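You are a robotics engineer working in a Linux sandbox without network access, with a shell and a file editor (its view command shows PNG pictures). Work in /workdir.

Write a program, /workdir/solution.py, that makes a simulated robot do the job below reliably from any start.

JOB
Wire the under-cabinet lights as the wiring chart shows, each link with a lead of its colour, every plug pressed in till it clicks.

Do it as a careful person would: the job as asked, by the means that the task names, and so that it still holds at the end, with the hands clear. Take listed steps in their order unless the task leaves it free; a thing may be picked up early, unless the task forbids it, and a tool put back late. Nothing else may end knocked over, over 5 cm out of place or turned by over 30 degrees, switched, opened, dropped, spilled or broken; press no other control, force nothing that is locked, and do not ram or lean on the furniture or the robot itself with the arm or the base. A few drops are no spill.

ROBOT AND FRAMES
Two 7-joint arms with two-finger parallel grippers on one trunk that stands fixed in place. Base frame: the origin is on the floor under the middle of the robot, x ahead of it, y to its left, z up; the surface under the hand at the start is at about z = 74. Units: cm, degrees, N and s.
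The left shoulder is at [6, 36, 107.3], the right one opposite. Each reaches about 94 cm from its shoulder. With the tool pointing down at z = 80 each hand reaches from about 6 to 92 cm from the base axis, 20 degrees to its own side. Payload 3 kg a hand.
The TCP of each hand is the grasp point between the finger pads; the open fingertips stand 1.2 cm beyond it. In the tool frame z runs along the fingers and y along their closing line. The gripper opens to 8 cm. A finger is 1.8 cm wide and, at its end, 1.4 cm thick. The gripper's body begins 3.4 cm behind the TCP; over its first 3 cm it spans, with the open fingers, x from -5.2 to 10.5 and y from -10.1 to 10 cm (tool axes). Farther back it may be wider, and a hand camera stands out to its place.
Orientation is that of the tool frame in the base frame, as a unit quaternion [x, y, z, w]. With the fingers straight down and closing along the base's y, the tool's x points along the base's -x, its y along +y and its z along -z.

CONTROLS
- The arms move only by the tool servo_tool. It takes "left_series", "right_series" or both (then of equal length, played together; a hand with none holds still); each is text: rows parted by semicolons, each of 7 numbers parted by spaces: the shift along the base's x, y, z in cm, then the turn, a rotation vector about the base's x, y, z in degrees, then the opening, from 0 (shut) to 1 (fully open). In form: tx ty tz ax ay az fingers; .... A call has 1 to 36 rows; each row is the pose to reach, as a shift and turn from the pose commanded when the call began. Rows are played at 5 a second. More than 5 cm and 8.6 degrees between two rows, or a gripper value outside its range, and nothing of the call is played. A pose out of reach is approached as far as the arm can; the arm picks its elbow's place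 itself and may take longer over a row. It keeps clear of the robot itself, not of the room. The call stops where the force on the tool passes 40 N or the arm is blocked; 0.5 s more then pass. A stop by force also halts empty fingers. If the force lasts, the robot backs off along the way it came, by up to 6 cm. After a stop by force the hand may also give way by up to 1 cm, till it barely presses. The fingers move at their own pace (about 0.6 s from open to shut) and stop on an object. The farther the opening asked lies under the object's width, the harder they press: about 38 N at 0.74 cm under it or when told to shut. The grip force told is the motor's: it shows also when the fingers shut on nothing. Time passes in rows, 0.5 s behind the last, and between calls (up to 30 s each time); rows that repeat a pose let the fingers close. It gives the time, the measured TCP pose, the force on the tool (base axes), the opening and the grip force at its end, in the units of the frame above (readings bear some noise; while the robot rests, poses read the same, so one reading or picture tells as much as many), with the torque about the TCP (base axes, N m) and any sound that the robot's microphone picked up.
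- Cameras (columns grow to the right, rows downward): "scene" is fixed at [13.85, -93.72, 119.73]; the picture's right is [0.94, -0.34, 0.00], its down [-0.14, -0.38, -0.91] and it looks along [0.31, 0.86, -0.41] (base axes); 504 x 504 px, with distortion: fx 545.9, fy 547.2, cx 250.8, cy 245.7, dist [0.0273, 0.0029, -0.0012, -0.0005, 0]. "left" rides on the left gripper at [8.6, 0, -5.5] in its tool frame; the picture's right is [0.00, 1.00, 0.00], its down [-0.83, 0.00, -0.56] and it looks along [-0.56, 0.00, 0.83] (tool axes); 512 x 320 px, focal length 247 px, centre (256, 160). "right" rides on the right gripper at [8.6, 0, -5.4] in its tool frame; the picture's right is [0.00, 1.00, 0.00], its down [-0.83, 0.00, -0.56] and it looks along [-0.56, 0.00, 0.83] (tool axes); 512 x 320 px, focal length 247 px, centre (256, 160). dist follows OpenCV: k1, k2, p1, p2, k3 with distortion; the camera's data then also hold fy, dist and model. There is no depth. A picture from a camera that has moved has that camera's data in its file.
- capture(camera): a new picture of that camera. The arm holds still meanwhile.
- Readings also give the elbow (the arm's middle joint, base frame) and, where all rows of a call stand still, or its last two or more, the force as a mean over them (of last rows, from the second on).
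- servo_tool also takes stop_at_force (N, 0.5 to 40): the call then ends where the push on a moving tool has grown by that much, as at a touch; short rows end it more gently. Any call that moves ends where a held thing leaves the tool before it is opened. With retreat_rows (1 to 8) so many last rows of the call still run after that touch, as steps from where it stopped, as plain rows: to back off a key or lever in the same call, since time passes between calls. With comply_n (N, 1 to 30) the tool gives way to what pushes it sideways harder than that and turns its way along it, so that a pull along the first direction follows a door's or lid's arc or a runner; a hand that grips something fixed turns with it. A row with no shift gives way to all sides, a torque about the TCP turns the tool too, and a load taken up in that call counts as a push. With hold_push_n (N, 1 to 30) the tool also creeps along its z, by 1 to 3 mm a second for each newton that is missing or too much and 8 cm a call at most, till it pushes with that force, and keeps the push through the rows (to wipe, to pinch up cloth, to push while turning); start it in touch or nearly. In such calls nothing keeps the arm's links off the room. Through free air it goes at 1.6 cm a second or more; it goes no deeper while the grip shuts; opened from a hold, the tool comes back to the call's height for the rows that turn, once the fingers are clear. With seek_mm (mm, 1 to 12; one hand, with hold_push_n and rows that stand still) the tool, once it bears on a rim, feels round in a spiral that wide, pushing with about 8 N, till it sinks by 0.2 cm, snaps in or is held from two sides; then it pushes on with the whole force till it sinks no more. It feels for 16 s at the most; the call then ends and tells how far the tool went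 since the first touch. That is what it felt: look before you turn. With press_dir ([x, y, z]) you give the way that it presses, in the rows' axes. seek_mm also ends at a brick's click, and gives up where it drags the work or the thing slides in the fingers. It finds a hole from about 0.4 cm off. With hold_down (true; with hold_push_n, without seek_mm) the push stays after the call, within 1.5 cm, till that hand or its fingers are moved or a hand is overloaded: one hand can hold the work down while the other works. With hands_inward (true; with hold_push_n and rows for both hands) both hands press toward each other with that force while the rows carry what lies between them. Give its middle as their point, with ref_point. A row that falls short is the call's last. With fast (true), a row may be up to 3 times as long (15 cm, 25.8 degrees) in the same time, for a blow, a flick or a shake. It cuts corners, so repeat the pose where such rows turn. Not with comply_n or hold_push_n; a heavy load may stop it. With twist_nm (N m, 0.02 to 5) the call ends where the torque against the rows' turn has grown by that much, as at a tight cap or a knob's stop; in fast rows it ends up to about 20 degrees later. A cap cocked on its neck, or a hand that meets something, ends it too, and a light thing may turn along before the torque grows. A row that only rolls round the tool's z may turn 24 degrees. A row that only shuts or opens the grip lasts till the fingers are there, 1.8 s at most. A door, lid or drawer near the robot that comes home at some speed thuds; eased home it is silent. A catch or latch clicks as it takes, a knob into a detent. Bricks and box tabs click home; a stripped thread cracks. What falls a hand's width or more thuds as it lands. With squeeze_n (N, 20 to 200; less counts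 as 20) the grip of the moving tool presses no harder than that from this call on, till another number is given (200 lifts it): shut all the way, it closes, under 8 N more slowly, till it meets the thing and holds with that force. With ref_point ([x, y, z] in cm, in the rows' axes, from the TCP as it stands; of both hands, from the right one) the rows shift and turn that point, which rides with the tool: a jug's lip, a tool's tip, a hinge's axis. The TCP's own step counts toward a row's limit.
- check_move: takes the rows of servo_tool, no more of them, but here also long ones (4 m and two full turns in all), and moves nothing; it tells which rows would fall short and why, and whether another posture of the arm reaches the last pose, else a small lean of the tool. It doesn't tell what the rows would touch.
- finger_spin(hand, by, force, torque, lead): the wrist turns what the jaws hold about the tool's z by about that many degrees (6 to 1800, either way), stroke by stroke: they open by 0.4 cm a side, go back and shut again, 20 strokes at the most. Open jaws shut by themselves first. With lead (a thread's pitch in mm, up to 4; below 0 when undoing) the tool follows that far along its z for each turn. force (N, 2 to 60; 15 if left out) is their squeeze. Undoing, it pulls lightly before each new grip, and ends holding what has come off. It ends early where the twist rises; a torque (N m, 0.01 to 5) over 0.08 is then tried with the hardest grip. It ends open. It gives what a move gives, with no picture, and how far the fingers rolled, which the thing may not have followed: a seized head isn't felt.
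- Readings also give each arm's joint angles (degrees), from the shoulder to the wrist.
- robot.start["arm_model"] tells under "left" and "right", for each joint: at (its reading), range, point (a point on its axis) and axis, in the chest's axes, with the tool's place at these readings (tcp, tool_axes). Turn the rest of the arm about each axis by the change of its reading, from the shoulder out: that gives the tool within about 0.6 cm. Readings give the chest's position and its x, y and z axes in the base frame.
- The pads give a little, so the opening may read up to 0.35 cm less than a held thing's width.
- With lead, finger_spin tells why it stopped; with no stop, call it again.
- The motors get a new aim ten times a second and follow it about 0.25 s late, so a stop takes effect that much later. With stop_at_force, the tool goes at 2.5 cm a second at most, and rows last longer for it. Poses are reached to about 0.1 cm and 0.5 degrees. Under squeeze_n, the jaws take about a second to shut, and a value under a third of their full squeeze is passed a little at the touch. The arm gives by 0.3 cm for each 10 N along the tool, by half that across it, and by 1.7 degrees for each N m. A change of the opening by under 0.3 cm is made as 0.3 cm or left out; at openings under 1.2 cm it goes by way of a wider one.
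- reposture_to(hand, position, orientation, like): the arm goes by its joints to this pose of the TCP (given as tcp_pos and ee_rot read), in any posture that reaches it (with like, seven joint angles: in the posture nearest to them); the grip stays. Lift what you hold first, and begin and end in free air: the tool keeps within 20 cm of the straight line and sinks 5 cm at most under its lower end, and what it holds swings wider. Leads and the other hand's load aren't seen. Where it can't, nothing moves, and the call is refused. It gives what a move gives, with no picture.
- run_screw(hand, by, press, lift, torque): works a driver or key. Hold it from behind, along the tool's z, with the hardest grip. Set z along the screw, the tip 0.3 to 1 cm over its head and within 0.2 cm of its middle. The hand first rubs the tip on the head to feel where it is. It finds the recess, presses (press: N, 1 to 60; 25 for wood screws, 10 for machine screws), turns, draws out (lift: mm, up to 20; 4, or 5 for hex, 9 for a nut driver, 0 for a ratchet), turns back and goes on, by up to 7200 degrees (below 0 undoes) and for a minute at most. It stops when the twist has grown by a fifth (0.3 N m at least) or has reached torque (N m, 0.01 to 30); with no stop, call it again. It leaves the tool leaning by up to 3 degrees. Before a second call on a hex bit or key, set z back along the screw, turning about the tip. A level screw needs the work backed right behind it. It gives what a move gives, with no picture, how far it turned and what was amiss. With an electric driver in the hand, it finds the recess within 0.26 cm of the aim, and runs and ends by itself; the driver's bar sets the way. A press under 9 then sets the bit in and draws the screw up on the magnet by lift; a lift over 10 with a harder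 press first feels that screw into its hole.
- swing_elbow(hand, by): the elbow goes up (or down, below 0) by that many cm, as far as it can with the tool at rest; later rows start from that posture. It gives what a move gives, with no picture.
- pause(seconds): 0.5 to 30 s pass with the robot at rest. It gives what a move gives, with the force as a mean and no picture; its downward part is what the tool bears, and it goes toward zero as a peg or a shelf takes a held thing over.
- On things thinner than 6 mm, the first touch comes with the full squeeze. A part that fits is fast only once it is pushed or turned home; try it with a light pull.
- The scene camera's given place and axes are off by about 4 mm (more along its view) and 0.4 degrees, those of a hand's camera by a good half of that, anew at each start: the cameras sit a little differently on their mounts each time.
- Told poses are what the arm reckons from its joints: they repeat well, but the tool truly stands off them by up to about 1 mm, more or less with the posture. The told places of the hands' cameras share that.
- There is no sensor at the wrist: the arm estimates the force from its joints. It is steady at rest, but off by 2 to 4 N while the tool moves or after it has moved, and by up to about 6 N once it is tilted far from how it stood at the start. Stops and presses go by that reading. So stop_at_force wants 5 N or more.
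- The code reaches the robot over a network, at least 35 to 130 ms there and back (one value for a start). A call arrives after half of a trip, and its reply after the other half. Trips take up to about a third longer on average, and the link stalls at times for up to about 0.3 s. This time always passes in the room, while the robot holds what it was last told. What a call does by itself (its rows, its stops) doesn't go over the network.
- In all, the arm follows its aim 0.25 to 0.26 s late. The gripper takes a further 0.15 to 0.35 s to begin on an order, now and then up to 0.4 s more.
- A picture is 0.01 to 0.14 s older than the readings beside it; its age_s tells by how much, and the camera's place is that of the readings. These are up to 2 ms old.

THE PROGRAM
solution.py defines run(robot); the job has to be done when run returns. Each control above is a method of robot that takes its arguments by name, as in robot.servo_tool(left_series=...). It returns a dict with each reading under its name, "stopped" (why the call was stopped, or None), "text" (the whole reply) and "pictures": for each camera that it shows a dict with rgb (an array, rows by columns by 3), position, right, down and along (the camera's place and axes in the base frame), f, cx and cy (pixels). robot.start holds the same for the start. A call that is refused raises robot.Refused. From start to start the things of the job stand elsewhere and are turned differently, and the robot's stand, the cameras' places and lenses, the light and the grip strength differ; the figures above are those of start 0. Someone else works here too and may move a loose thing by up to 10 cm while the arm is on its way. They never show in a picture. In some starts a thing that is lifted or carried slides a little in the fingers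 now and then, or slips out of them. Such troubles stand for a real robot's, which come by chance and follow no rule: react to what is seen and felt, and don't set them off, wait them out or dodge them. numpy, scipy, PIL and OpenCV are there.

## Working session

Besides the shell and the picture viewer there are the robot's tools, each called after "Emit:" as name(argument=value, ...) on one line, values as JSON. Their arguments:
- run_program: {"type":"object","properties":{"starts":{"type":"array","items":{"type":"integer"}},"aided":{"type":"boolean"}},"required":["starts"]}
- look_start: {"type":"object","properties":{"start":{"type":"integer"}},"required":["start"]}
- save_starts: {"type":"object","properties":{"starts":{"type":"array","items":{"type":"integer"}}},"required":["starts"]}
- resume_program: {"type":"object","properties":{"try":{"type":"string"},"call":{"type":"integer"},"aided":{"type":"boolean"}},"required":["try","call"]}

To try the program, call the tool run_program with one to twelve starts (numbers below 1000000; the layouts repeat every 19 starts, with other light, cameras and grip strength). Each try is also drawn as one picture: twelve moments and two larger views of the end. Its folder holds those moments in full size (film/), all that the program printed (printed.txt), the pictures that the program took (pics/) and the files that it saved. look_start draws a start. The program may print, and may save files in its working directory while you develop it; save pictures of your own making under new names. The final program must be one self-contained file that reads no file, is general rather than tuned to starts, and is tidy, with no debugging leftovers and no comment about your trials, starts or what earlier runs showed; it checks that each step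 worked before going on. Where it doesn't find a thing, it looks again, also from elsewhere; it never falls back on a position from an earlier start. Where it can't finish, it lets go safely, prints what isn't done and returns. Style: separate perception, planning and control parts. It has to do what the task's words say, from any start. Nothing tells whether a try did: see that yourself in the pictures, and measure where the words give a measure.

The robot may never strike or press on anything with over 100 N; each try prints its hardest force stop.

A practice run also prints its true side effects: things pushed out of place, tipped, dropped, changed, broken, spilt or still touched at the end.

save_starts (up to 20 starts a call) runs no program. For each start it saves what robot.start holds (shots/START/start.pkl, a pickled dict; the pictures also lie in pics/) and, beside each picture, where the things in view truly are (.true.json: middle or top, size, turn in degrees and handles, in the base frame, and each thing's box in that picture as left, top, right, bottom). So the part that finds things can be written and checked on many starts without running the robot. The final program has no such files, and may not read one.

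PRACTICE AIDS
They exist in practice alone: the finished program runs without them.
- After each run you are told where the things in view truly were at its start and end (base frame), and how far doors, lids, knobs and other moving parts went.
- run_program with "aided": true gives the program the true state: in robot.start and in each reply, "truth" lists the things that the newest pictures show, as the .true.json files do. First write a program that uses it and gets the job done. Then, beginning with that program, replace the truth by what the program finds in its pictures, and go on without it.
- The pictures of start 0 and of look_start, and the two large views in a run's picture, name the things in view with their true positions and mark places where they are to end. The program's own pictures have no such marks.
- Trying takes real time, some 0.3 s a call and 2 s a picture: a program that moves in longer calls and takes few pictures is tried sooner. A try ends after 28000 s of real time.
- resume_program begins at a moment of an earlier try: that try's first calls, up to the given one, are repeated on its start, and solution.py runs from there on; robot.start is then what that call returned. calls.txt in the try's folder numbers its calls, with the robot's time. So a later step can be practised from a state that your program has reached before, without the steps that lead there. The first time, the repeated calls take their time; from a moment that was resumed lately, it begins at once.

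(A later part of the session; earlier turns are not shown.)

```bash
cd /workdir && cat dev/p0_model.py dev/p2_plan.py
```

```text
"""Wire the under-cabinet lights: six leads, each plugged into the two sockets that the chart names.

Parts: the model of the things, perception, planning, control, and the job that ties them together.
Lengths are in cm, angles in degrees, and poses are 4 x 4 matrices in the base frame.
"""
import itertools
import re
from dataclasses import dataclass

import cv2
import numpy as np
from scipy import ndimage
from scipy.optimize import least_squares
from scipy.spatial.transform import Rotation

# ======================================================================================================
# Model: the chart, the board, a lead and the hand
# ======================================================================================================

HANDS = ("left", "right")
SIDE = {"left": 1.0, "right": -1.0}
TABLE_Z = 74.0
UP = np.array([0.0, 0.0, 1.0])

# The chart's links. The first socket of each is in the front row; the crowded hub is served first.
LINKS = (
    ("white", "hub 2", "range IN"),
    ("white", "hub 1", "sink IN"),
    ("white", "hub 3", "nook IN"),
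    ("red", "dimmer OUT", "hub IN"),
    ("black", "driver OUT", "dimmer IN"),
    ("blue", "corner IN", "range OUT"),
)
COLOURS = ("white", "red", "black", "blue")

# Board frame: origin on the table under the middle of the front edge, x to the back, y to the left.
SOCKETS = {
    "driver OUT": (3.85, 27.44, 4.8),
    "dimmer IN": (3.85, 20.28, 4.4),
    "dimmer OUT": (3.85, 13.68, 4.4),
    "hub IN": (3.85, 5.85, 4.4),
    "hub 1": (3.85, 1.65, 4.4),
    "hub 2": (3.85, -2.52, 4.4),
    "hub 3": (3.85, -6.70, 4.4),
    "nook IN": (3.85, -15.18, 3.8),
    "corner IN": (3.85, -29.12, 3.8),
    "sink IN": (11.85, 6.96, 3.8),
    "range IN": (11.85, -6.94, 3.8),
    "range OUT": (11.85, -32.88, 3.8),
}
PLAIN_SOCKETS = ("dimmer IN", "dimmer OUT", "nook IN", "corner IN", "sink IN", "range IN", "range OUT")

# Boxes (x from, x to, y from, y to, top) with their shade.
PLATE = (0.0, 16.6, -40.0, 40.0, 1.6)
DEVICES = (
    ((1.05, 5.75, 25.5, 29.9, 4.8), "dark"),
    ((1.05, 5.75, 29.9, 37.2, 4.8), "mixed"),
    ((1.05, 5.55, 12.05, 21.8, 4.4), "light"),
    ((1.05, 5.55, -8.8, 8.0, 4.4), "dark"),
    ((1.6, 5.1, -16.6, -13.8, 3.8), "light"),
    ((0.7, 6.3, -22.5, -16.9, 3.8), "light"),
    ((1.6, 5.1, -30.5, -27.8, 3.8), "light"),
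    ((0.7, 6.3, -36.4, -30.8, 3.8), "light"),
    ((9.5, 13.1, 5.2, 34.7, 3.8), "light"),
    ((9.5, 13.1, -34.7, -5.2, 3.8), "light"),
    ((15.1, 16.7, -40.0, 40.0, 4.5), "dark"),
)
WORKTOP = (-29.0, -0.5, -54.0, 54.0, 1.5)      # the room before the board in which loose plugs lie
KNOB = (2.7, 5.1, 15.7, 18.2, 4.9)
NEIGHBOUR = (-28.0, 30.0, -120.0, -54.0, 9.0)   # the next workplace on the bench, with its parts
CHART_FOOT, CHART_LEAN, CHART_TOP, CHART_HALF_WIDTH = 17.5, 31.0, 27.5, 32.0

# A plug, measured back from its tip, and its cord.
PIN_END, BODY_END, RELIEF_END = 1.0, 3.6, 4.8
BODY_MIDDLE = (PIN_END + BODY_END) / 2
BODY_HALF, CORD_RADIUS, CORD_LENGTH, PLUG_SPACING = 0.65, 0.23, 25.0, 4.5

# Boxes of the hand in the tool frame (lower corner, upper corner).
HAND_BOXES = (
    ((-2.5, -10.1, -5.5), (2.5, 10.1, -3.4)),
    ((-3.2, -10.1, -12.6), (3.2, 10.1, -5.5)),
    ((-5.25, -1.7, -8.2), (-2.0, 1.7, -4.6)),
    ((7.6, -1.2, -7.4), (10.5, 1.2, -4.9)),
    ((3.2, -0.5, -10.0), (8.4, 0.5, -7.2)),
)


def finger_boxes(width):
    """Boxes of both fingers in the tool frame at this opening."""
    half = width / 2
    one = (((-0.9, half, -1.0), (0.9, half + 1.45, 1.2)), ((-1.05, half + 0.3, -3.4), (1.05, half + 2.6, -1.0)))
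    other = tuple(((a[0], -b[1], a[2]), (b[0], -a[1], b[2])) for a, b in one)
    return one + other


# ======================================================================================================
# Geometry
# ======================================================================================================

def unit(v):
    v = np.asarray(v, float)
    return v / np.maximum(np.linalg.norm(v, axis=-1, keepdims=True), 1e-9)


def turn(axis, degrees):
    """Rotation matrices about an axis, given as a letter or as vectors."""
    axis = np.eye(3)["xyz".index(axis)] if isinstance(axis, str) else unit(axis)
    vectors = axis * np.radians(np.asarray(degrees, float))[..., None]
    return Rotation.from_rotvec(vectors.reshape(-1, 3)).as_matrix().reshape(vectors.shape + (3,))


def rotation_vector(matrices):
    """Rotation vectors, in degrees."""
    vectors = Rotation.from_matrix(matrices.reshape(-1, 3, 3)).as_rotvec(degrees=True)
    return vectors.reshape(matrices.shape[:-1])


def transposed(matrices):
    return np.swapaxes(matrices, -1, -2)


def make_pose(position, rotation):
    position, rotation = np.asarray(position, float), np.asarray(rotation, float)
    pose = np.zeros(np.broadcast_shapes(position.shape[:-1], rotation.shape[:-2]) + (4, 4))
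    pose[..., :3, :3], pose[..., :3, 3], pose[..., 3, 3] = rotation, position, 1.0
    return pose


def shifted(pose, by):
    return make_pose(pose[..., :3, 3] + by, pose[..., :3, :3])


def to_outer(pose, points):
    """Points given in the frame of a pose, in the frame that the pose is given in."""
    return np.asarray(points, float) @ transposed(pose[..., :3, :3]) + pose[..., None, :3, 3]


def to_inner(pose, points):
    return (np.asarray(points, float) - pose[..., None, :3, 3]) @ pose[..., :3, :3]


def pose_gap(a, b):
    """Distance and angle between poses."""
    cosine = ((a[..., :3, :3] * b[..., :3, :3]).sum((-1, -2)) - 1) / 2
    return np.linalg.norm(a[..., :3, 3] - b[..., :3, 3], axis=-1), np.degrees(np.arccos(np.clip(cosine, -1, 1)))


def blend(a, b, share):
    """The pose at a share of the straight way from a to b."""
    vector = rotation_vector(b[..., :3, :3] @ transposed(a[..., :3, :3]))
    rotation = turn(vector, np.linalg.norm(vector, axis=-1) * share) @ a[..., :3, :3]
    return make_pose(a[..., :3, 3] * (1 - share) + b[..., :3, 3] * share, rotation)


def subdivide(poses, step, angle):
    """Poses along a path (first axis), without its start, at most a step and an angle apart."""
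    fine = []
    for a, b in zip(poses[:-1], poses[1:]):
        distance, rotation = pose_gap(a, b)
        count = int(max(1, np.ceil(max(np.max(distance) / step, np.max(rotation) / angle))))
        fine += [blend(a, b, (k + 1) / count) for k in range(count)]
    return fine


def box_corners(low, high):
    return np.array(list(itertools.product(*zip(low, high))), float)


def box_distance(points, low, high):
    """Signed distance of points from a box."""
    gap = np.maximum(np.asarray(low, points.dtype) - points, points - np.asarray(high, points.dtype))
    return np.sqrt((np.maximum(gap, 0) ** 2).sum(-1)) + np.minimum(gap.max(-1), 0)


def standing_box(box):
    """Lower and upper corner of a box that stands on the table."""
    return (box[0], box[2], 0.0), (box[1], box[3], box[4])


def across(axis):
    """Two directions square to an axis; the second is level."""
    level = unit(np.cross(UP, axis) + [0.0, 1e-6, 0.0])
    return np.cross(level, axis), level


DOWN = np.diag([-1.0, 1.0, -1.0])


@dataclass(eq=False)
class Plug:
    """A plug: the middle of its body, the direction to its tip, and how far it is rolled from level."""
    colour: str
    centre: np.ndarray
    axis: np.ndarray
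    roll: float = 0.0
    score: float = 1.0

    def frame(self, roll=0.0):
        """The frame at the tip: z along the plug, y square to a face, or rolled on by an angle."""
        return make_pose(self.at(0), np.c_[np.array(across(self.axis)).T, self.axis] @ turn("z", self.roll + roll))

    def with_pose(self, centre, axis, roll):
        """This plug moved a little, and rolled on by an angle."""
        face, (steep, level) = self.frame(roll)[:3, 1], across(axis)
        return Plug(self.colour, centre, axis, np.degrees(np.arctan2(-face @ steep, face @ level)), self.score)

    def rolled(self, angle):
        return Plug(self.colour, self.centre, self.axis, self.roll + angle, self.score)

    def facing(self, direction, step=90.0):
        """This plug, rolled by whole steps so that its frame's y looks most nearly in a direction."""
        x, y, _ = direction @ self.frame()[:3, :3]
        return self.rolled(step * np.round(np.degrees(np.arctan2(-x, y)) / step))

    def gap(self, other):
        return np.linalg.norm(self.centre - other.centre)

    def at(self, back):
        """Points on the axis, measured back from the tip."""
        return self.centre + np.multiply.outer(BODY_MIDDLE - np.asarray(back, float), self.axis)

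    @property
    def lying(self):
        return abs(self.axis[2]) < 0.14 and self.centre[2] < TABLE_Z + BODY_HALF + 0.35


class Board:
    """The board with the devices, at a pose."""

    def __init__(self, x, y, z, yaw):
        self.place = np.array([x, y, z, yaw], float)
        self.pose = make_pose([x, y, z], turn("z", yaw))

    def point(self, local):
        return to_outer(self.pose, [local])[0]

    def socket(self, name):
        return self.point(SOCKETS[name])

    def seated_plug(self, colour, name):
        return Plug(colour, self.socket(name) + (BODY_MIDDLE - PIN_END) * UP, -UP)



# ======================================================================================================
# Planning
# ======================================================================================================

CAMERA_IN_TOOL, CAMERA_PITCH = np.array([8.6, 0.0, -5.45]), 56.0
GATE_Z, LOOSE_CARRY_Z, TETHERED_CARRY_Z = TABLE_Z + 32.0, TABLE_Z + 22.0, TABLE_Z + 16.0
GRIP_BACK, OVER_SOCKET, NEAREST_LIFT_X = 3.1, 1.8, 39.0
FACE_OFFSET, EDGE_OFFSET = 0.93, 0.55
FULL_WIDTH, APPROACH_WIDTH, RELEASE_WIDTH = 8.0, 2.9, 2.2
INFEASIBLE = 1e3

# Places (board frame) that a tethered plug from the hub's far side passes on its way to a socket. Coming straight over
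# the hub, the hand would drive the cord's slack ahead of it and under the plug; from the side, it keeps it behind.
DETOURS = {
    "sink IN": ((0.9, -4.4, 17.0), (10.9, -3.4, 17.0), (10.9, 6.9, 16.0)),
    "range IN": ((0.9, 3.5, 17.0), (10.9, 2.5, 17.0), (10.9, -6.9, 16.0)),
}


def crowding(gap, least, ample):
    """The cost of a gap: nothing when it is ample, infeasible under the least."""
    return (1 - ramp(gap, least, ample)) ** 2 + INFEASIBLE * (gap < least)


def edge_points(boxes, spacing):
    """Points along the edges of boxes."""
    points = []
    for low, high in boxes:
        for a, b in itertools.combinations(box_corners(low, high), 2):
            if np.count_nonzero(a != b) == 1:
                points.append(np.linspace(a, b, 1 + int(np.ceil(np.linalg.norm(a - b) / spacing))))
    return np.unique(np.round(np.concatenate(points), 2), axis=0)


def cord_between(one, other):
    """The likely run of the cord between two plugs: a smooth curve of the cord's length."""
    a, b, share = one.at(RELIEF_END), other.at(RELIEF_END), np.linspace(0, 1, 26)[:, None]
    for reach in np.arange(2.0, 18.0, 0.5):
        curve = ((1 - share) ** 3 * a + 3 * share * (1 - share) ** 2 * (a - reach * one.axis)
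                 + 3 * share ** 2 * (1 - share) * (b - reach * other.axis) + share ** 3 * b)
        if np.linalg.norm(np.diff(curve, axis=0), axis=1).sum() > CORD_LENGTH - 2:
            break
    return curve


def tether(seated, free):
    """The likely run of a cord from a seated plug to a free one, which it leaves straight; without its last part."""
    a, apex, share = seated.at(RELIEF_END), free.at(RELIEF_END + 11), np.linspace(0, 1, 13)[:, None]
    curve = (1 - share) ** 2 * a + 2 * share * (1 - share) * (a - 6 * seated.axis) + share ** 2 * apex
    return np.r_[curve, free.at(RELIEF_END + np.arange(10, 5, -1))]


def cord_piece(colour, point, along, board):
    """A piece of cord as if it were a plug, so placed that a grip on that plug takes the cord at this point."""
    axis, height = unit(along * [1, 1, 0]), max(point[2], board.place[2] + 0.55)
    return Plug(colour, np.r_[point[:2], height] + (GRIP_BACK - BODY_MIDDLE) * axis, axis)


def covers(upper, lower):
    """Whether a lead lies on another: where two cross, the cord that its plug holds up runs over the other's loop."""
    legs = np.concatenate([plug.at(np.arange(11.0)) for plug in upper])
    return upper != lower and np.linalg.norm((cord_between(*lower)[4:-4, None] - legs)[..., :2], axis=-1).min() < 1.2


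class Obstacles:
    """The table, the board, the chart and seated plugs, which are firm, and loose plugs and cords, which give way."""

    def __init__(self, board, seated=(), loose=(), cords=()):
        self.board = board
        self.boxes = [standing_box(box) for box in (PLATE, KNOB, *(box for box, _ in DEVICES))]
        corners = np.concatenate([box_corners(*box)[1::2] for box in self.boxes])
        self.firm = np.concatenate([np.c_[to_outer(board.pose, corners), np.zeros(len(corners))],
                                    *map(self._spheres, seated)])
        self.loose = np.concatenate([np.zeros((0, 4)), *map(self._spheres, loose)])
        self.cords = np.concatenate([np.zeros((0, 4))] + [np.c_[cord, np.full(len(cord), CORD_RADIUS)] for cord in cords])

    @staticmethod
    def _spheres(plug):
        return np.c_[plug.at([0.4, 1.5, 2.3, 3.1, 4.3]), [0.3, 0.75, 0.75, 0.75, 0.35]]

    def distance(self, points, boxes):
        """Distance of points from the table, the chart, the next workplace and boxes on the board."""
        local = to_inner(self.board.pose, points).astype(np.float32)
        x, y, z = np.moveaxis(local, -1, 0)
        lean = np.radians(CHART_LEAN)
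        chart = np.maximum.reduce([(CHART_FOOT - x) * np.cos(lean) + z * np.sin(lean), z - CHART_TOP,
                                   np.abs(y) - CHART_HALF_WIDTH])
        distance = np.minimum.reduce([z, chart, box_distance(local, *standing_box(NEIGHBOUR))])
        near = (z < max(high[2] for _, high in boxes) + 12) & (x > -12)
        distance[near] = np.minimum.reduce([distance[near]] + [box_distance(local[near], *box) for box in boxes])
        return distance

    def headroom(self, points):
        """Distance of points from the table, the chart and the room that the board takes with its plugs in."""
        return self.distance(points, [standing_box(PLATE[:4] + (8.5,))])

    def room_around(self, points):
        """Least distance of points from loose plugs and cords."""
        things = np.concatenate([self.loose, self.cords])
        return np.linalg.norm(points[:, None] - things[:, :3], axis=-1).min(initial=20.0)

    @staticmethod
    def _from_hand(poses, width, spheres):
        """Gaps between the hand at poses and those of the spheres that lie near any of them."""
        places = poses[..., :3, 3].reshape(-1, 3)
        spheres = spheres[box_distance(spheres[:, :3], places.min(0), places.max(0)) < 18]
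        local = to_inner(poses, spheres[:, :3]).astype(np.float32)
        return np.minimum.reduce([box_distance(local, *box) for box in HAND_BOXES + finger_boxes(width)]) - spheres[:, 3]
< truncated lines 353-430 >
...ve(joints, targets[alive], 3, 0.005)
            whirl = (np.abs(joints - before)[:, :6].max(1) / 40) ** 2
            cost[alive] = np.maximum(cost[alive], self.strain(joints, targets[alive], obstacles) + whirl)
            alive, joints = alive[cost[alive] < INFEASIBLE], joints[cost[alive] < INFEASIBLE]
            if not len(alive):
                break
        return cost

    def postures_for(self, paths, obstacles, random, seeds):
        """For each path the best posture to begin it in, and its cost."""
        count = paths.shape[1]
        paths = np.repeat(paths, seeds, axis=1)
        spread = random.uniform(-1, 1, (count * seeds, 7)) * [70, 40, 70, 40, 160, 40, 150]
        first = self.solve(np.clip([0, 10, 0, 115, 0, 50, -45] + spread, self.low, self.high), paths[0], 30, 0.2)
        cost = self.track(first, paths, obstacles)
        best = cost.reshape(count, seeds).argmin(1) + seeds * np.arange(count)
        return first[best], cost[best]


def viewpoint(target, azimuth, elevation, distance):
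    """The tool's pose at which its camera looks at a target; at azimuth 0 it looks from the robot's side."""
    rotation = turn("z", azimuth) @ turn("y", elevation - CAMERA_PITCH) @ DOWN
    along = turn("z", azimuth) @ turn("y", elevation) @ [1.0, 0.0, 0.0]
    return make_pose(np.asarray(target) - distance * along - rotation @ CAMERA_IN_TOOL, rotation)


def gate_over(poses):
    """Poses high over these, where the arm is free to change its posture."""
    place = poses[..., :3, 3]
    return make_pose(np.stack([np.clip(place[..., 0], 44, 58), place[..., 1], np.maximum(place[..., 2], GATE_Z)], -1),
                     poses[..., :3, :3])


def at_height(poses, height):
    return shifted(poses, np.multiply.outer(height - poses[..., 2, 3], UP))


def grip_pose(slant, offset):
    """The tool in a plug's frame: slanted against the plug (above 0 with the camera on the pin's side)."""
    slant = np.asarray(slant, float)
    return make_pose(np.stack(np.broadcast_arrays(np.sign(slant) * offset, 0.0, -GRIP_BACK), -1), turn("y", -slant))


def leaning(grip, lean):
    """A grip with its plug leant about the tip, so that the hand stands more upright."""
    return make_pose(np.zeros(3), turn("y", lean * np.sign(grip[0, 3]))) @ grip


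def backed_off(frames, tools, distance):
    """Tool poses drawn back from plugs, half along the fingers and half square to the plug."""
    back = -tools[..., :3, 2]
    square = unit(back - frames[..., :3, 2] * (back * frames[..., :3, 2]).sum(-1, keepdims=True))
    return shifted(tools, distance * unit(back + square))


def airlift(starts, descent, height, long_way):
    """Ways up from poses, across at a height and down through others. Across, the hand may roll the long way round."""
    lifted, staged = at_height(starts, height), at_height(descent[0], height)
    lifted[:, 0, 3] = np.maximum(lifted[:, 0, 3], NEAREST_LIFT_X)
    z0, z1 = lifted[:, :3, 2], staged[:, :3, 2]
    pivot, swing = np.cross(z0, z1), np.degrees(np.arccos(np.clip((z0 * z1).sum(-1), -1, 1)))
    rest = transposed(turn(pivot, swing) @ lifted[:, :3, :3]) @ staged[:, :3, :3]
    roll = np.degrees(np.arctan2(rest[:, 1, 0], rest[:, 0, 0]))
    roll = roll - 360 * np.sign(roll) * long_way
    crossing = [make_pose(lifted[:, :3, 3] * (1 - share) + staged[:, :3, 3] * share,
                          turn(pivot, swing * share) @ lifted[:, :3, :3] @ turn("z", roll * share))
                for share in np.linspace(0, 1, 7)]
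    return np.array([shifted(starts, 2.0 * UP), *crossing, *descent])


@dataclass
class Entry:
    """How an arm begins a path: at a gate, in a posture."""
    hand: str
    gate: np.ndarray
    joints: np.ndarray
    cost: float


@dataclass
class Transfer:
    """A way to take a plug and bring it to a goal."""
    entry: Entry
    plug: Plug
    goal: Plug
    frame: np.ndarray       # the plug's frame, with y the way the fingers close
    grip: np.ndarray        # the tool in that frame
    hover: np.ndarray
    carry: np.ndarray       # the tool's poses after the grasp


def cheapest_first(transfers):
    return sorted(transfers, key=lambda transfer: transfer.entry.cost)


class Planner:
    """Chooses the arm, the grasp, the way and the hand's bearing at the socket."""

    ARCH_BEARING, ARCH_SPAN = 68.0, 7.5

    # Slants of the hand against a plug, with their costs. The cord of a raised plug is apt to catch on the camera.
    LYING_SLANTS = {40: 0.1, 46: 0.2, 55: 0.4, 65: 0.7, 75: 1.3, -58: 0.5, -65: 0.7, -75: 1.3}
    UPRIGHT_SLANTS = {28: 1.0, 34: 0.3, 42: 0.1, 50: 0.0, 60: 0.4, 72: 1.1, -34: 4.0, -50: 3.0, -60: 1.2, -72: 1.5}
    CORD_SLANTS = {90: 0.0, -90: 0.0, 75: 0.6, -75: 0.6}

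    # Leans of a tethered plug as it meets its socket, with their costs: in the back row the hand has to stand steeply.
    LEANS = {0: 0.0, 8: 1.2}

    def __init__(self, arms):
        self.arms, self.random = arms, np.random.default_rng(0)
        self.variety = 0.0      # chance in the costs, so that a new try differs from a failed one

    def chance(self, count):
        return self.variety * self.random.random(count)

    def can_follow(self, hand, joints, path, obstacles):
        """Whether the arm, from this posture, keeps clear of things and of its joints' ends on a path."""
        return self.arms[hand].track(np.array([joints], float), np.array(path)[:, None], obstacles)[0] < INFEASIBLE

    def tours(self, hands, poses, obstacles):
        """Ways to begin a round of viewpoints, best first."""
        path = np.array([gate_over(poses[0]), *poses, gate_over(poses[-1])])
        if obstacles.clearance(np.array(subdivide(path, 3.0, 15.0)), FULL_WIDTH).min() < 1.0:
            return []
        entries = []
        for rank, hand in enumerate(hands):
            joints, cost = self.arms[hand].postures_for(path[:, None], obstacles, self.random, 60)
            entries += [Entry(hand, path[0], joints[0], cost[0] + 0.6 * rank)] * int(cost[0] < INFEASIBLE)
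        return sorted(entries, key=lambda entry: entry.cost)

    def grasps(self, plug, obstacles, slants, rolls):
        """The costs, rolls, slants and offsets of the grips that can be had on a plug.

        A grip by two edges is less sure than one by two faces, and has to lie nearer to the middle of the pads.
        """
        roll, slant = np.array(list(itertools.product(rolls, slants)), float).T
        edgewise = np.sin(np.radians(2 * roll)) ** 2
        offset = np.where(edgewise > 0.5, EDGE_OFFSET, FACE_OFFSET)
        frames = plug.frame() @ make_pose(np.zeros(3), turn("z", roll))
        tools = frames @ grip_pose(slant, offset)
        way_in = np.array([backed_off(frames, tools, distance) for distance in (1.5, 3.5, 6.0, 9.0)])
        cost = (crowding(obstacles.clearance(tools, APPROACH_WIDTH), 0.0, 0.8)
                + crowding(obstacles.clearance(way_in, APPROACH_WIDTH).min(0), 0.3, 1.5)
                + 0.7 * obstacles.brush(np.array([tools, *way_in]), APPROACH_WIDTH).max(0)
                + INFEASIBLE * plug.lying * (obstacles.squeeze(tools, APPROACH_WIDTH) < -0.6)
                + edgewise ** 2 + np.array([slants[key] for key in slant]) + self.chance(len(roll)))
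        return list(zip(*(column[cost < INFEASIBLE] for column in (cost, roll, slant, offset))))

    def insertions(self, seated, grip, obstacles):
        """The rolls and frames of a plug in its socket, and their costs for this grip."""
        rolls = np.arange(0, 360, 10.0)
        frames = seated.frame() @ make_pose(np.zeros(3), turn("z", rolls))
        home = frames @ grip
        cost = (crowding(obstacles.clearance(home, RELEASE_WIDTH), 0.2, 1.2)
                + crowding(obstacles.clearance(backed_off(frames, home, 4.0), RELEASE_WIDTH), 0.3, 1.5)
                + 0.15 * obstacles.brush(home, RELEASE_WIDTH)
                + 0.6 * (1 + np.sign(grip[0, 3]) * frames[:, :3, 0] @ obstacles.board.pose[:3, 0]))
        return rolls, frames, cost + self.chance(len(rolls))

    def landing(self, seated, rolls, obstacles, bias):
        """The costs of rolls of a lead's only seated plug, by where its cord arches and lets the other plug land."""
        front, left = -obstacles.board.pose[:3, 0], obstacles.board.pose[:3, 1]
        arch = (seated.frame()[:3, :3] @ turn("z", rolls))[:, :, 1]
        places = seated.centre + self.ARCH_SPAN * arch + 1.5 * front
        gaps = np.linalg.norm(places[:, None, :2] - obstacles.loose[:, :2], axis=-1).min(1, initial=10.0)
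        return (15 * (arch @ front - np.sin(np.radians(self.ARCH_BEARING))) ** 2 + 1 - ramp(gaps, 1.5, 4.5)
                + np.maximum(bias * arch @ left, 0))

    def transfers(self, plug, socket, at_plug, at_socket, tethered):
        """Ways to bring a plug over a socket, best first. Unless it is tethered, its cord bends toward its y."""
        board, by_grip, options = at_plug.board, {}, []
        seated, bias = board.seated_plug(plug.colour, socket), 8 * np.subtract(*self.chance(2))
        if plug.lying:
            plug = plug.rolled(90 * round(plug.roll / 90) - plug.roll)
        choices = (self.LYING_SLANTS, range(0, 360, 90)) if plug.lying else (self.UPRIGHT_SLANTS, range(0, 360, 15))
        for (grasp_cost, roll, slant, offset), lean in itertools.product(self.grasps(plug, at_plug, *choices),
                                                                         self.LEANS if tethered else [0]):
            grip = grip_pose(slant, offset)
            if (slant, offset, lean) not in by_grip:
                by_grip[slant, offset, lean] = self.insertions(seated, leaning(grip, lean), at_socket)
            rolls, ends, cost = by_grip[slant, offset, lean]
            held = roll if offset == EDGE_OFFSET else 90 * round(roll / 90)     # the pads turn the faces their way
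            if tethered:
                cost = cost + grasp_cost + self.LEANS[lean] + (pose_gap(plug.frame(roll), ends)[1] / 130) ** 2
            else:
                cost = cost + grasp_cost + self.landing(seated, rolls - held, at_socket, bias)
            options += [(cost[k], plug.rolled(roll - held), seated.rolled(rolls[k] - held), held, grip, leaning(grip, lean))
                        for k in np.argsort(cost)[:12 if plug.lying else 4] if cost[k] < INFEASIBLE]
        route = self.tethered_route(plug, socket, board) if tethered else self.loose_route(board)
        return self._best_ways(options, route, (False,) if tethered else (False, True), at_socket)

    def loose_route(self, board):
        """High enough for the other plug to hang free, down before the board, and in to the socket."""
        run_up = (6 + 2 * self.chance(1)[0]) * board.pose[:3, 0]

        def route(grasp, home, long_way):
            over = shifted(home, (OVER_SOCKET + PIN_END) * UP)
            return airlift(grasp, [shifted(over, -run_up), over], LOOSE_CARRY_Z, long_way)

        return route

    @staticmethod
    def tethered_route(plug, socket, board):
        """No higher than the cord allows, and round the plug's seated mate where it would have to pass over it."""
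        detour, y = DETOURS.get(socket, ()), to_inner(board.pose, [plug.centre])[0, 1]
        if detour and abs(y - detour[0][1]) > abs(y - detour[-1][1]):
            detour = ()

        def route(grasp, home, long_way):
            over = shifted(home, (OVER_SOCKET + PIN_END) * UP)
            descent = [make_pose(board.point(place), over[:, :3, :3]) for place in detour] + [over]
            return airlift(grasp, descent, max(TETHERED_CARRY_Z, descent[0][:, 2, 3].max()), long_way)

        return route

    def lay_downs(self, plug, cord, obstacles):
        """Ways to lift a lead by its cord and draw it out in free room, with its plugs trailing toward the board."""
        board, spots, options = obstacles.board, [], []
        for y in range(-36, 37, 4):
            room = obstacles.room_around(to_outer(board.pose, [(x, y, 0.5) for x in range(-26, -2, 3)]))
            spots.append((4 * (1 - ramp(room, 2, 9)) + abs(y) / 40 + self.chance(1)[0], y))
        for k in (8, 10, 12, 14, 16):
            piece = cord_piece(plug.colour, cord[k], cord[k + 1] - cord[k - 1], board)
            side = np.sign((plug.centre - cord[k]) @ piece.frame()[:3, 1])
            for cost, roll, slant, offset in self.grasps(piece, obstacles, self.CORD_SLANTS, (0, 180)):
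                grip = grip_pose(slant, offset)
                for (crowd, y), bearing in itertools.product(sorted(spots)[:3], (-20, 0, 20)):
                    along = board.pose[:3, :3] @ turn("z", bearing) @ [0.0, -side, 0.0]
                    goal = cord_piece(plug.colour, board.point((-25.0, y, 1.0)), along, board)
                    options.append((cost + crowd + abs(k - 12) / 4 + abs(bearing) / 40, piece, goal, roll, grip, grip))

        def route(grasp, home, long_way):
            arc = [shifted(home, back * board.pose[:3, 0] + up * UP) for back, up in ((19, 18), (9, 15), (3, 8), (0, 0))]
            return airlift(grasp, arc, LOOSE_CARRY_Z, long_way)

        return self._best_ways(options, route, (False, True), obstacles)

    def _best_ways(self, options, route, long_ways, obstacles):
        """Transfers for the cheapest options; where there are few, postures are searched for more widely."""
        options, found = sorted(options, key=lambda option: option[0]), []
        for first, seeds in ((0, 12), (40, 12), (80, 12), (120, 12), (0, 60), (40, 60), (160, 20)):
            if first < len(options) and (len(found) < 6 or found[0].entry.cost > options[first][0] + 1.5 * seeds / 12):
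                batch = [option + (way,) for option in options[first:first + 40] for way in long_ways]
                found = cheapest_first(found + self._ways(batch, route, obstacles, seeds))
        return found

    def _ways(self, options, route, obstacles, seeds):
        """The transfers that an arm can follow.

        An option is a cost, a plug, its goal, a roll, the tool in the frames of those two, and a way round.
        """
        cost, plugs, goals, rolls, grips, last_grips, long_way = map(np.array, zip(*options))
        frames, ends = (np.array([plug.frame(roll) for plug, roll in zip(column, rolls)]) for column in (plugs, goals))
        grasp, home = frames @ grips, ends @ last_grips
        hover, away, carry = backed_off(frames, grasp, 9.0), backed_off(ends, home, 6.0), route(grasp, home, long_way)
        cost = cost + crowding(obstacles.clearance(np.array(subdivide(carry, 3.0, 20.0)), 1.3).min(0), 0.3, 1.5)
        paths = np.array([gate_over(hover), hover, grasp, *carry, home, away, at_height(away, GATE_Z)])
        found = []
        for hand in HANDS:
            joints, strain = self.arms[hand].postures_for(paths, obstacles, self.random, seeds)
            found += [Transfer(Entry(hand, paths[0, k], joints[k], cost[k] + strain[k]), plugs[k], goals[k], frames[k],
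                               grips[k], hover[k], carry[:, k]) for k in np.flatnonzero(cost + strain < INFEASIBLE)]
        return found
```

```bash
cd /workdir && sed -n 105,195p dev/p2_plan.py; cat dev/p3_control.py
```

```text
        """Gaps between the hand at poses and those of the spheres that lie near any of them."""
        places = poses[..., :3, 3].reshape(-1, 3)
        spheres = spheres[box_distance(spheres[:, :3], places.min(0), places.max(0)) < 18]
        local = to_inner(poses, spheres[:, :3]).astype(np.float32)
        return np.minimum.reduce([box_distance(local, *box) for box in HAND_BOXES + finger_boxes(width)]) - spheres[:, 3]

    def clearance(self, poses, width):
        """Least gap between the hand at these poses and the firm things."""
        outline = np.concatenate([edge_points(HAND_BOXES, 1.5), edge_points(finger_boxes(width), 1.2)])
        return np.minimum(self.distance(to_outer(poses, outline), self.boxes).min(-1),
                          self._from_hand(poses, width, self.firm).min(-1, initial=20.0))

    def squeeze(self, poses, width):
        """Least gap between the hand at these poses and the loose plugs."""
        return self._from_hand(poses, width, self.loose).min(-1, initial=20.0)

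    def brush(self, poses, width):
        """How much the hand at these poses would push cords and, worse, loose plugs aside."""
        cords, plugs = (np.minimum(self._from_hand(poses, width, spheres) - 0.5, 0)
                        for spheres in (self.cords, self.loose))
        return np.sqrt((cords ** 2).sum(-1) + 25 * (plugs ** 2).sum(-1))


class Arm:
    """The kinematics of one arm, for many postures at once."""

    def __init__(self, model, chest, side):
        self.side, self.zero = side, np.array(model["at"], float)
        self.low, self.high = np.array(model["range"], float).T
        self.points = to_outer(chest, model["point"])
        self.axes = unit(np.array(model["axis"], float) @ chest[:3, :3].T)
        self.tool = chest @ make_pose(model["tcp"], Rotation.from_matrix(np.array(model["tool_axes"]).T).as_matrix())
        self.shoulders = to_outer(chest, np.array(model["point"][1]) * [[1, 1, 1], [1, -1, 1]])

    def forward(self, joints):
        """The tool's poses, the points and axes of the joints, and the Jacobians (lengths in units of 25 cm)."""
        rotation, shift = np.tile(np.eye(3), (len(joints), 1, 1)), np.zeros((len(joints), 3))
        points, axes = [], []
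        for point, axis, angle in zip(self.points, self.axes, np.radians(joints - self.zero).T):
            points.append(rotation @ point + shift)
            axes.append(rotation @ axis)
            cross = np.cross(np.eye(3), axis)
            rotation = rotation @ (np.eye(3) + np.multiply.outer(np.sin(angle), cross)
                                   + np.multiply.outer(1 - np.cos(angle), cross @ cross))
            shift = points[-1] - rotation @ point
        tool, points, axes = make_pose(shift, rotation) @ self.tool, np.stack(points, 1), np.stack(axes, 1)
        return tool, points, axes, np.concatenate([np.cross(axes, tool[:, None, :3, 3] - points) / 25, axes], 2)

    def solve(self, joints, targets, rounds, centring):
        """Postures near the given ones that reach the targets, drawn a little toward the joints' middles."""
        middle, half = (self.low + self.high) / 2, (self.high - self.low) / 2
        for left in range(rounds, 0, -1):
            tool, _, _, jacobian = self.forward(joints)
            error = np.c_[(targets[:, :3, 3] - tool[:, :3, 3]) / 25,
                          np.radians(rotation_vector(targets[:, :3, :3] @ transposed(tool[:, :3, :3])))]
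            error /= np.maximum(1, np.linalg.norm(error, axis=1, keepdims=True) / 0.5)
            wish = -centring * (left > 1) * ((joints - middle) / half) ** 3
            error -= (wish[:, None] @ jacobian)[:, 0]
            weights = np.linalg.solve(transposed(jacobian) @ jacobian + 1e-3 * np.eye(6), error[..., None])
            joints = np.clip(joints + np.degrees(wish + (jacobian @ weights)[..., 0]), self.low, self.high)
        return joints

    def strain(self, joints, targets, obstacles):
        """The cost of postures: for nearness to the joints' ends, to a singularity and to things."""
        tool, points, axes, jacobian = self.forward(joints)
        distance, angle = pose_gap(tool, targets)
        margin = np.minimum(joints - self.low, self.high - joints)
        dexterity = np.sqrt(np.abs(np.linalg.eigvalsh(transposed(jacobian) @ jacobian)[:, 0]))
        elbow, wrist, bulge = points[:, 3], points[:, 5], -7.5 * self.side * axes[:, 5]
        links = np.stack([tool[:, :3, 3] - back * tool[:, :3, 2] for back in (16, 25)]
                         + [wrist, wrist + bulge, 0.75 * wrist + 0.25 * elbow + 0.7 * bulge,
                            0.4 * wrist + 0.6 * elbow, elbow], 1)
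        to_columns = np.min([box_distance(links, top - 40 * UP, top + 10 * UP) for top in self.shoulders], (0, 2))
        gap = np.minimum(obstacles.headroom(links).min(1) - 6.0, to_columns - 16.0)
        return (crowding(margin, 4, 30).sum(1) + 1.5 * crowding(dexterity, 0.08, 0.35) + 1.5 * crowding(gap, 0, 5)
                + INFEASIBLE * ((distance > 0.5) | (angle > 2)))

    def track(self, joints, paths, obstacles):
        """The worst strain on each path (second axis; the first runs along it) when it is begun in these postures."""
        joints = self.solve(joints, paths[0], 2, 0.0)
        cost, alive = np.zeros(len(joints)), np.arange(len(joints))
        for targets in [paths[0], *subdivide(paths, 7.0, 15.0)]:
            before, joints = joints, self.solve(joints, targets[alive], 3, 0.005)
            whirl = (np.abs(joints - before)[:, :6].max(1) / 40) ** 2
            cost[alive] = np.maximum(cost[alive], self.strain(joints, targets[alive], obstacles) + whirl)
            alive, joints = alive[cost[alive] < INFEASIBLE], joints[cost[alive] < INFEASIBLE]
            if not len(alive):
                break
        return cost

    def postures_for(self, paths, obstacles, random, seeds):

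# ======================================================================================================
# Control
# ======================================================================================================

class Setback(Exception):
    """A step did not work out."""


class Refusal(Setback):
    """The robot refused a call; nothing moved."""


class Rig:
    """The robot's controls, in terms of poses, with its newest readings."""

    def __init__(self, robot):
        self.robot, self.readings = robot, dict(robot.start)
        self.mounts = {hand: np.zeros(6) for hand in HANDS}
        self.opening = {hand: FULL_WIDTH for hand in HANDS}
        self.sounds = []
        chest = make_pose(self.readings["chest position"], np.array(self.readings["chest axes"]).T)
        self.arms = {hand: Arm(robot.start["arm_model"][hand], chest, SIDE[hand]) for hand in HANDS}

    def call(self, control, **arguments):
        try:
            reply = getattr(self.robot, control)(**arguments)
        except self.robot.Refused as refusal:
            raise Refusal(f"{control} was refused: {refusal}") from None
        self.readings.update(reply)
        self.sounds += [sound for line in reply["text"].splitlines() if line.startswith("heard")
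                        for sound in re.findall("snap|pop", line)]
        return reply

    def pose(self, hand):
        return make_pose(self.readings[hand + "_tcp_pos"],
                         Rotation.from_quat(self.readings[hand + "_ee_rot"]).as_matrix())

    def joints(self, hand):
        return self.readings[hand + "_joint angles"]

    def width(self, hand):
        return self.readings[hand + "_gripper_width"]

    def holds_plug(self, hand):
        return self.opening[hand] == 0 and 1.0 < self.width(hand) < 1.9

    def view(self, hand):
        picture = self.call("capture", camera=hand)["pictures"][hand]
        return View(picture, hand, self.pose(hand), self.width(hand), self.mounts[hand])

    def series(self, hand, poses):
        """The rows that lead the hand through poses, as an argument of servo_tool."""
        start, poses = self.pose(hand), np.array(poses)
        rows = np.c_[poses[:, :3, 3] - start[:3, 3], rotation_vector(poses[:, :3, :3] @ start[:3, :3].T),
                     np.full(len(poses), self.opening[hand] / FULL_WIDTH)]
        return {hand + "_series": ";".join(" ".join(f"{value:.3f}" for value in row) for row in rows)}

    def in_reach(self, hand, poses):
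        """Whether the arm can follow a path from where it stands."""
        poses = subdivide([self.pose(hand), *poses], 40.0, 50.0)
        return "every row is in reach" in self.call("check_move", **self.series(hand, poses))["text"]

    def follow(self, hand, poses, step=4.0, angle=7.5, **options):
        """Move through poses. Gives why the move was stopped, or None."""
        rows = subdivide([self.pose(hand), *poses], step, angle)
        while rows:
            turned = pose_gap(self.pose(hand), np.array(rows[:36]))[1]
            count = max(1, int(np.argmax(np.r_[turned, 180] > 150)))
            part, rows = subdivide([self.pose(hand), rows[0]], 4.8, 8.3) + rows[1:count], rows[count:]
            part, rows = part[:36], part[36:] + rows
            stopped = self.call("servo_tool", **self.series(hand, part), **options)["stopped"]
            if stopped:
                return stopped
        return None

    def go(self, hand, poses, **options):
        """Move through poses, which must succeed. A move that begins under load ends short, and is then completed."""
        for rest, within in ((poses, 0.25), (poses[-1:], 0.6)):
            stopped = self.follow(hand, rest, **options)
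            distance, angle = pose_gap(self.pose(hand), poses[-1])
            if not stopped and distance < within and angle < 3.0:
                return
            if stopped or distance > 3.0:
                break
        raise Setback(f"the {hand} hand did not arrive: {stopped or 'it fell short'}")

    def stay(self, hand, rows, **options):
        return self.call("servo_tool", **self.series(hand, [self.pose(hand)] * rows), **options)["stopped"]

    def seek(self, hand):
        """Feel downward for a hole and press into it. Tells whether the tool sank in."""
        felt = self.stay(hand, 3, hold_push_n=25, seek_mm=6, press_dir=[0, 0, -1]) or ""
        went = re.search(r"first touch: \[[^]]*, (\S+)\]", self.readings["text"])
        return "sank" in felt or bool(went) and float(went[1]) < -0.25

    def set_fingers(self, hand, width):
        self.opening[hand] = width
        self.stay(hand, 4)

    def reposture(self, hand, pose, joints, halvings=2):
        """Go by the joints from one high pose to another; a way that is refused is tried in halves."""
        try:
            self.call("reposture_to", hand=hand, position=pose[:3, 3].tolist(),
                      orientation=Rotation.from_matrix(pose[:3, :3]).as_quat().tolist(), like=list(map(float, joints)))
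        except Refusal:
            if not halvings:
                raise
            middle = (np.array(self.joints(hand)) + joints) / 2
            rotation = self.arms[hand].forward(middle[None])[0][0, :3, :3]
            via = gate_over(make_pose((self.pose(hand)[:3, 3] + pose[:3, 3]) / 2 + 4 * UP, rotation))
            self.reposture(hand, via, middle, halvings - 1)
            self.reposture(hand, pose, joints, halvings - 1)
        if pose_gap(self.pose(hand), pose)[0] > 1.5:
            raise Setback(f"the {hand} arm did not reach its new posture")
```

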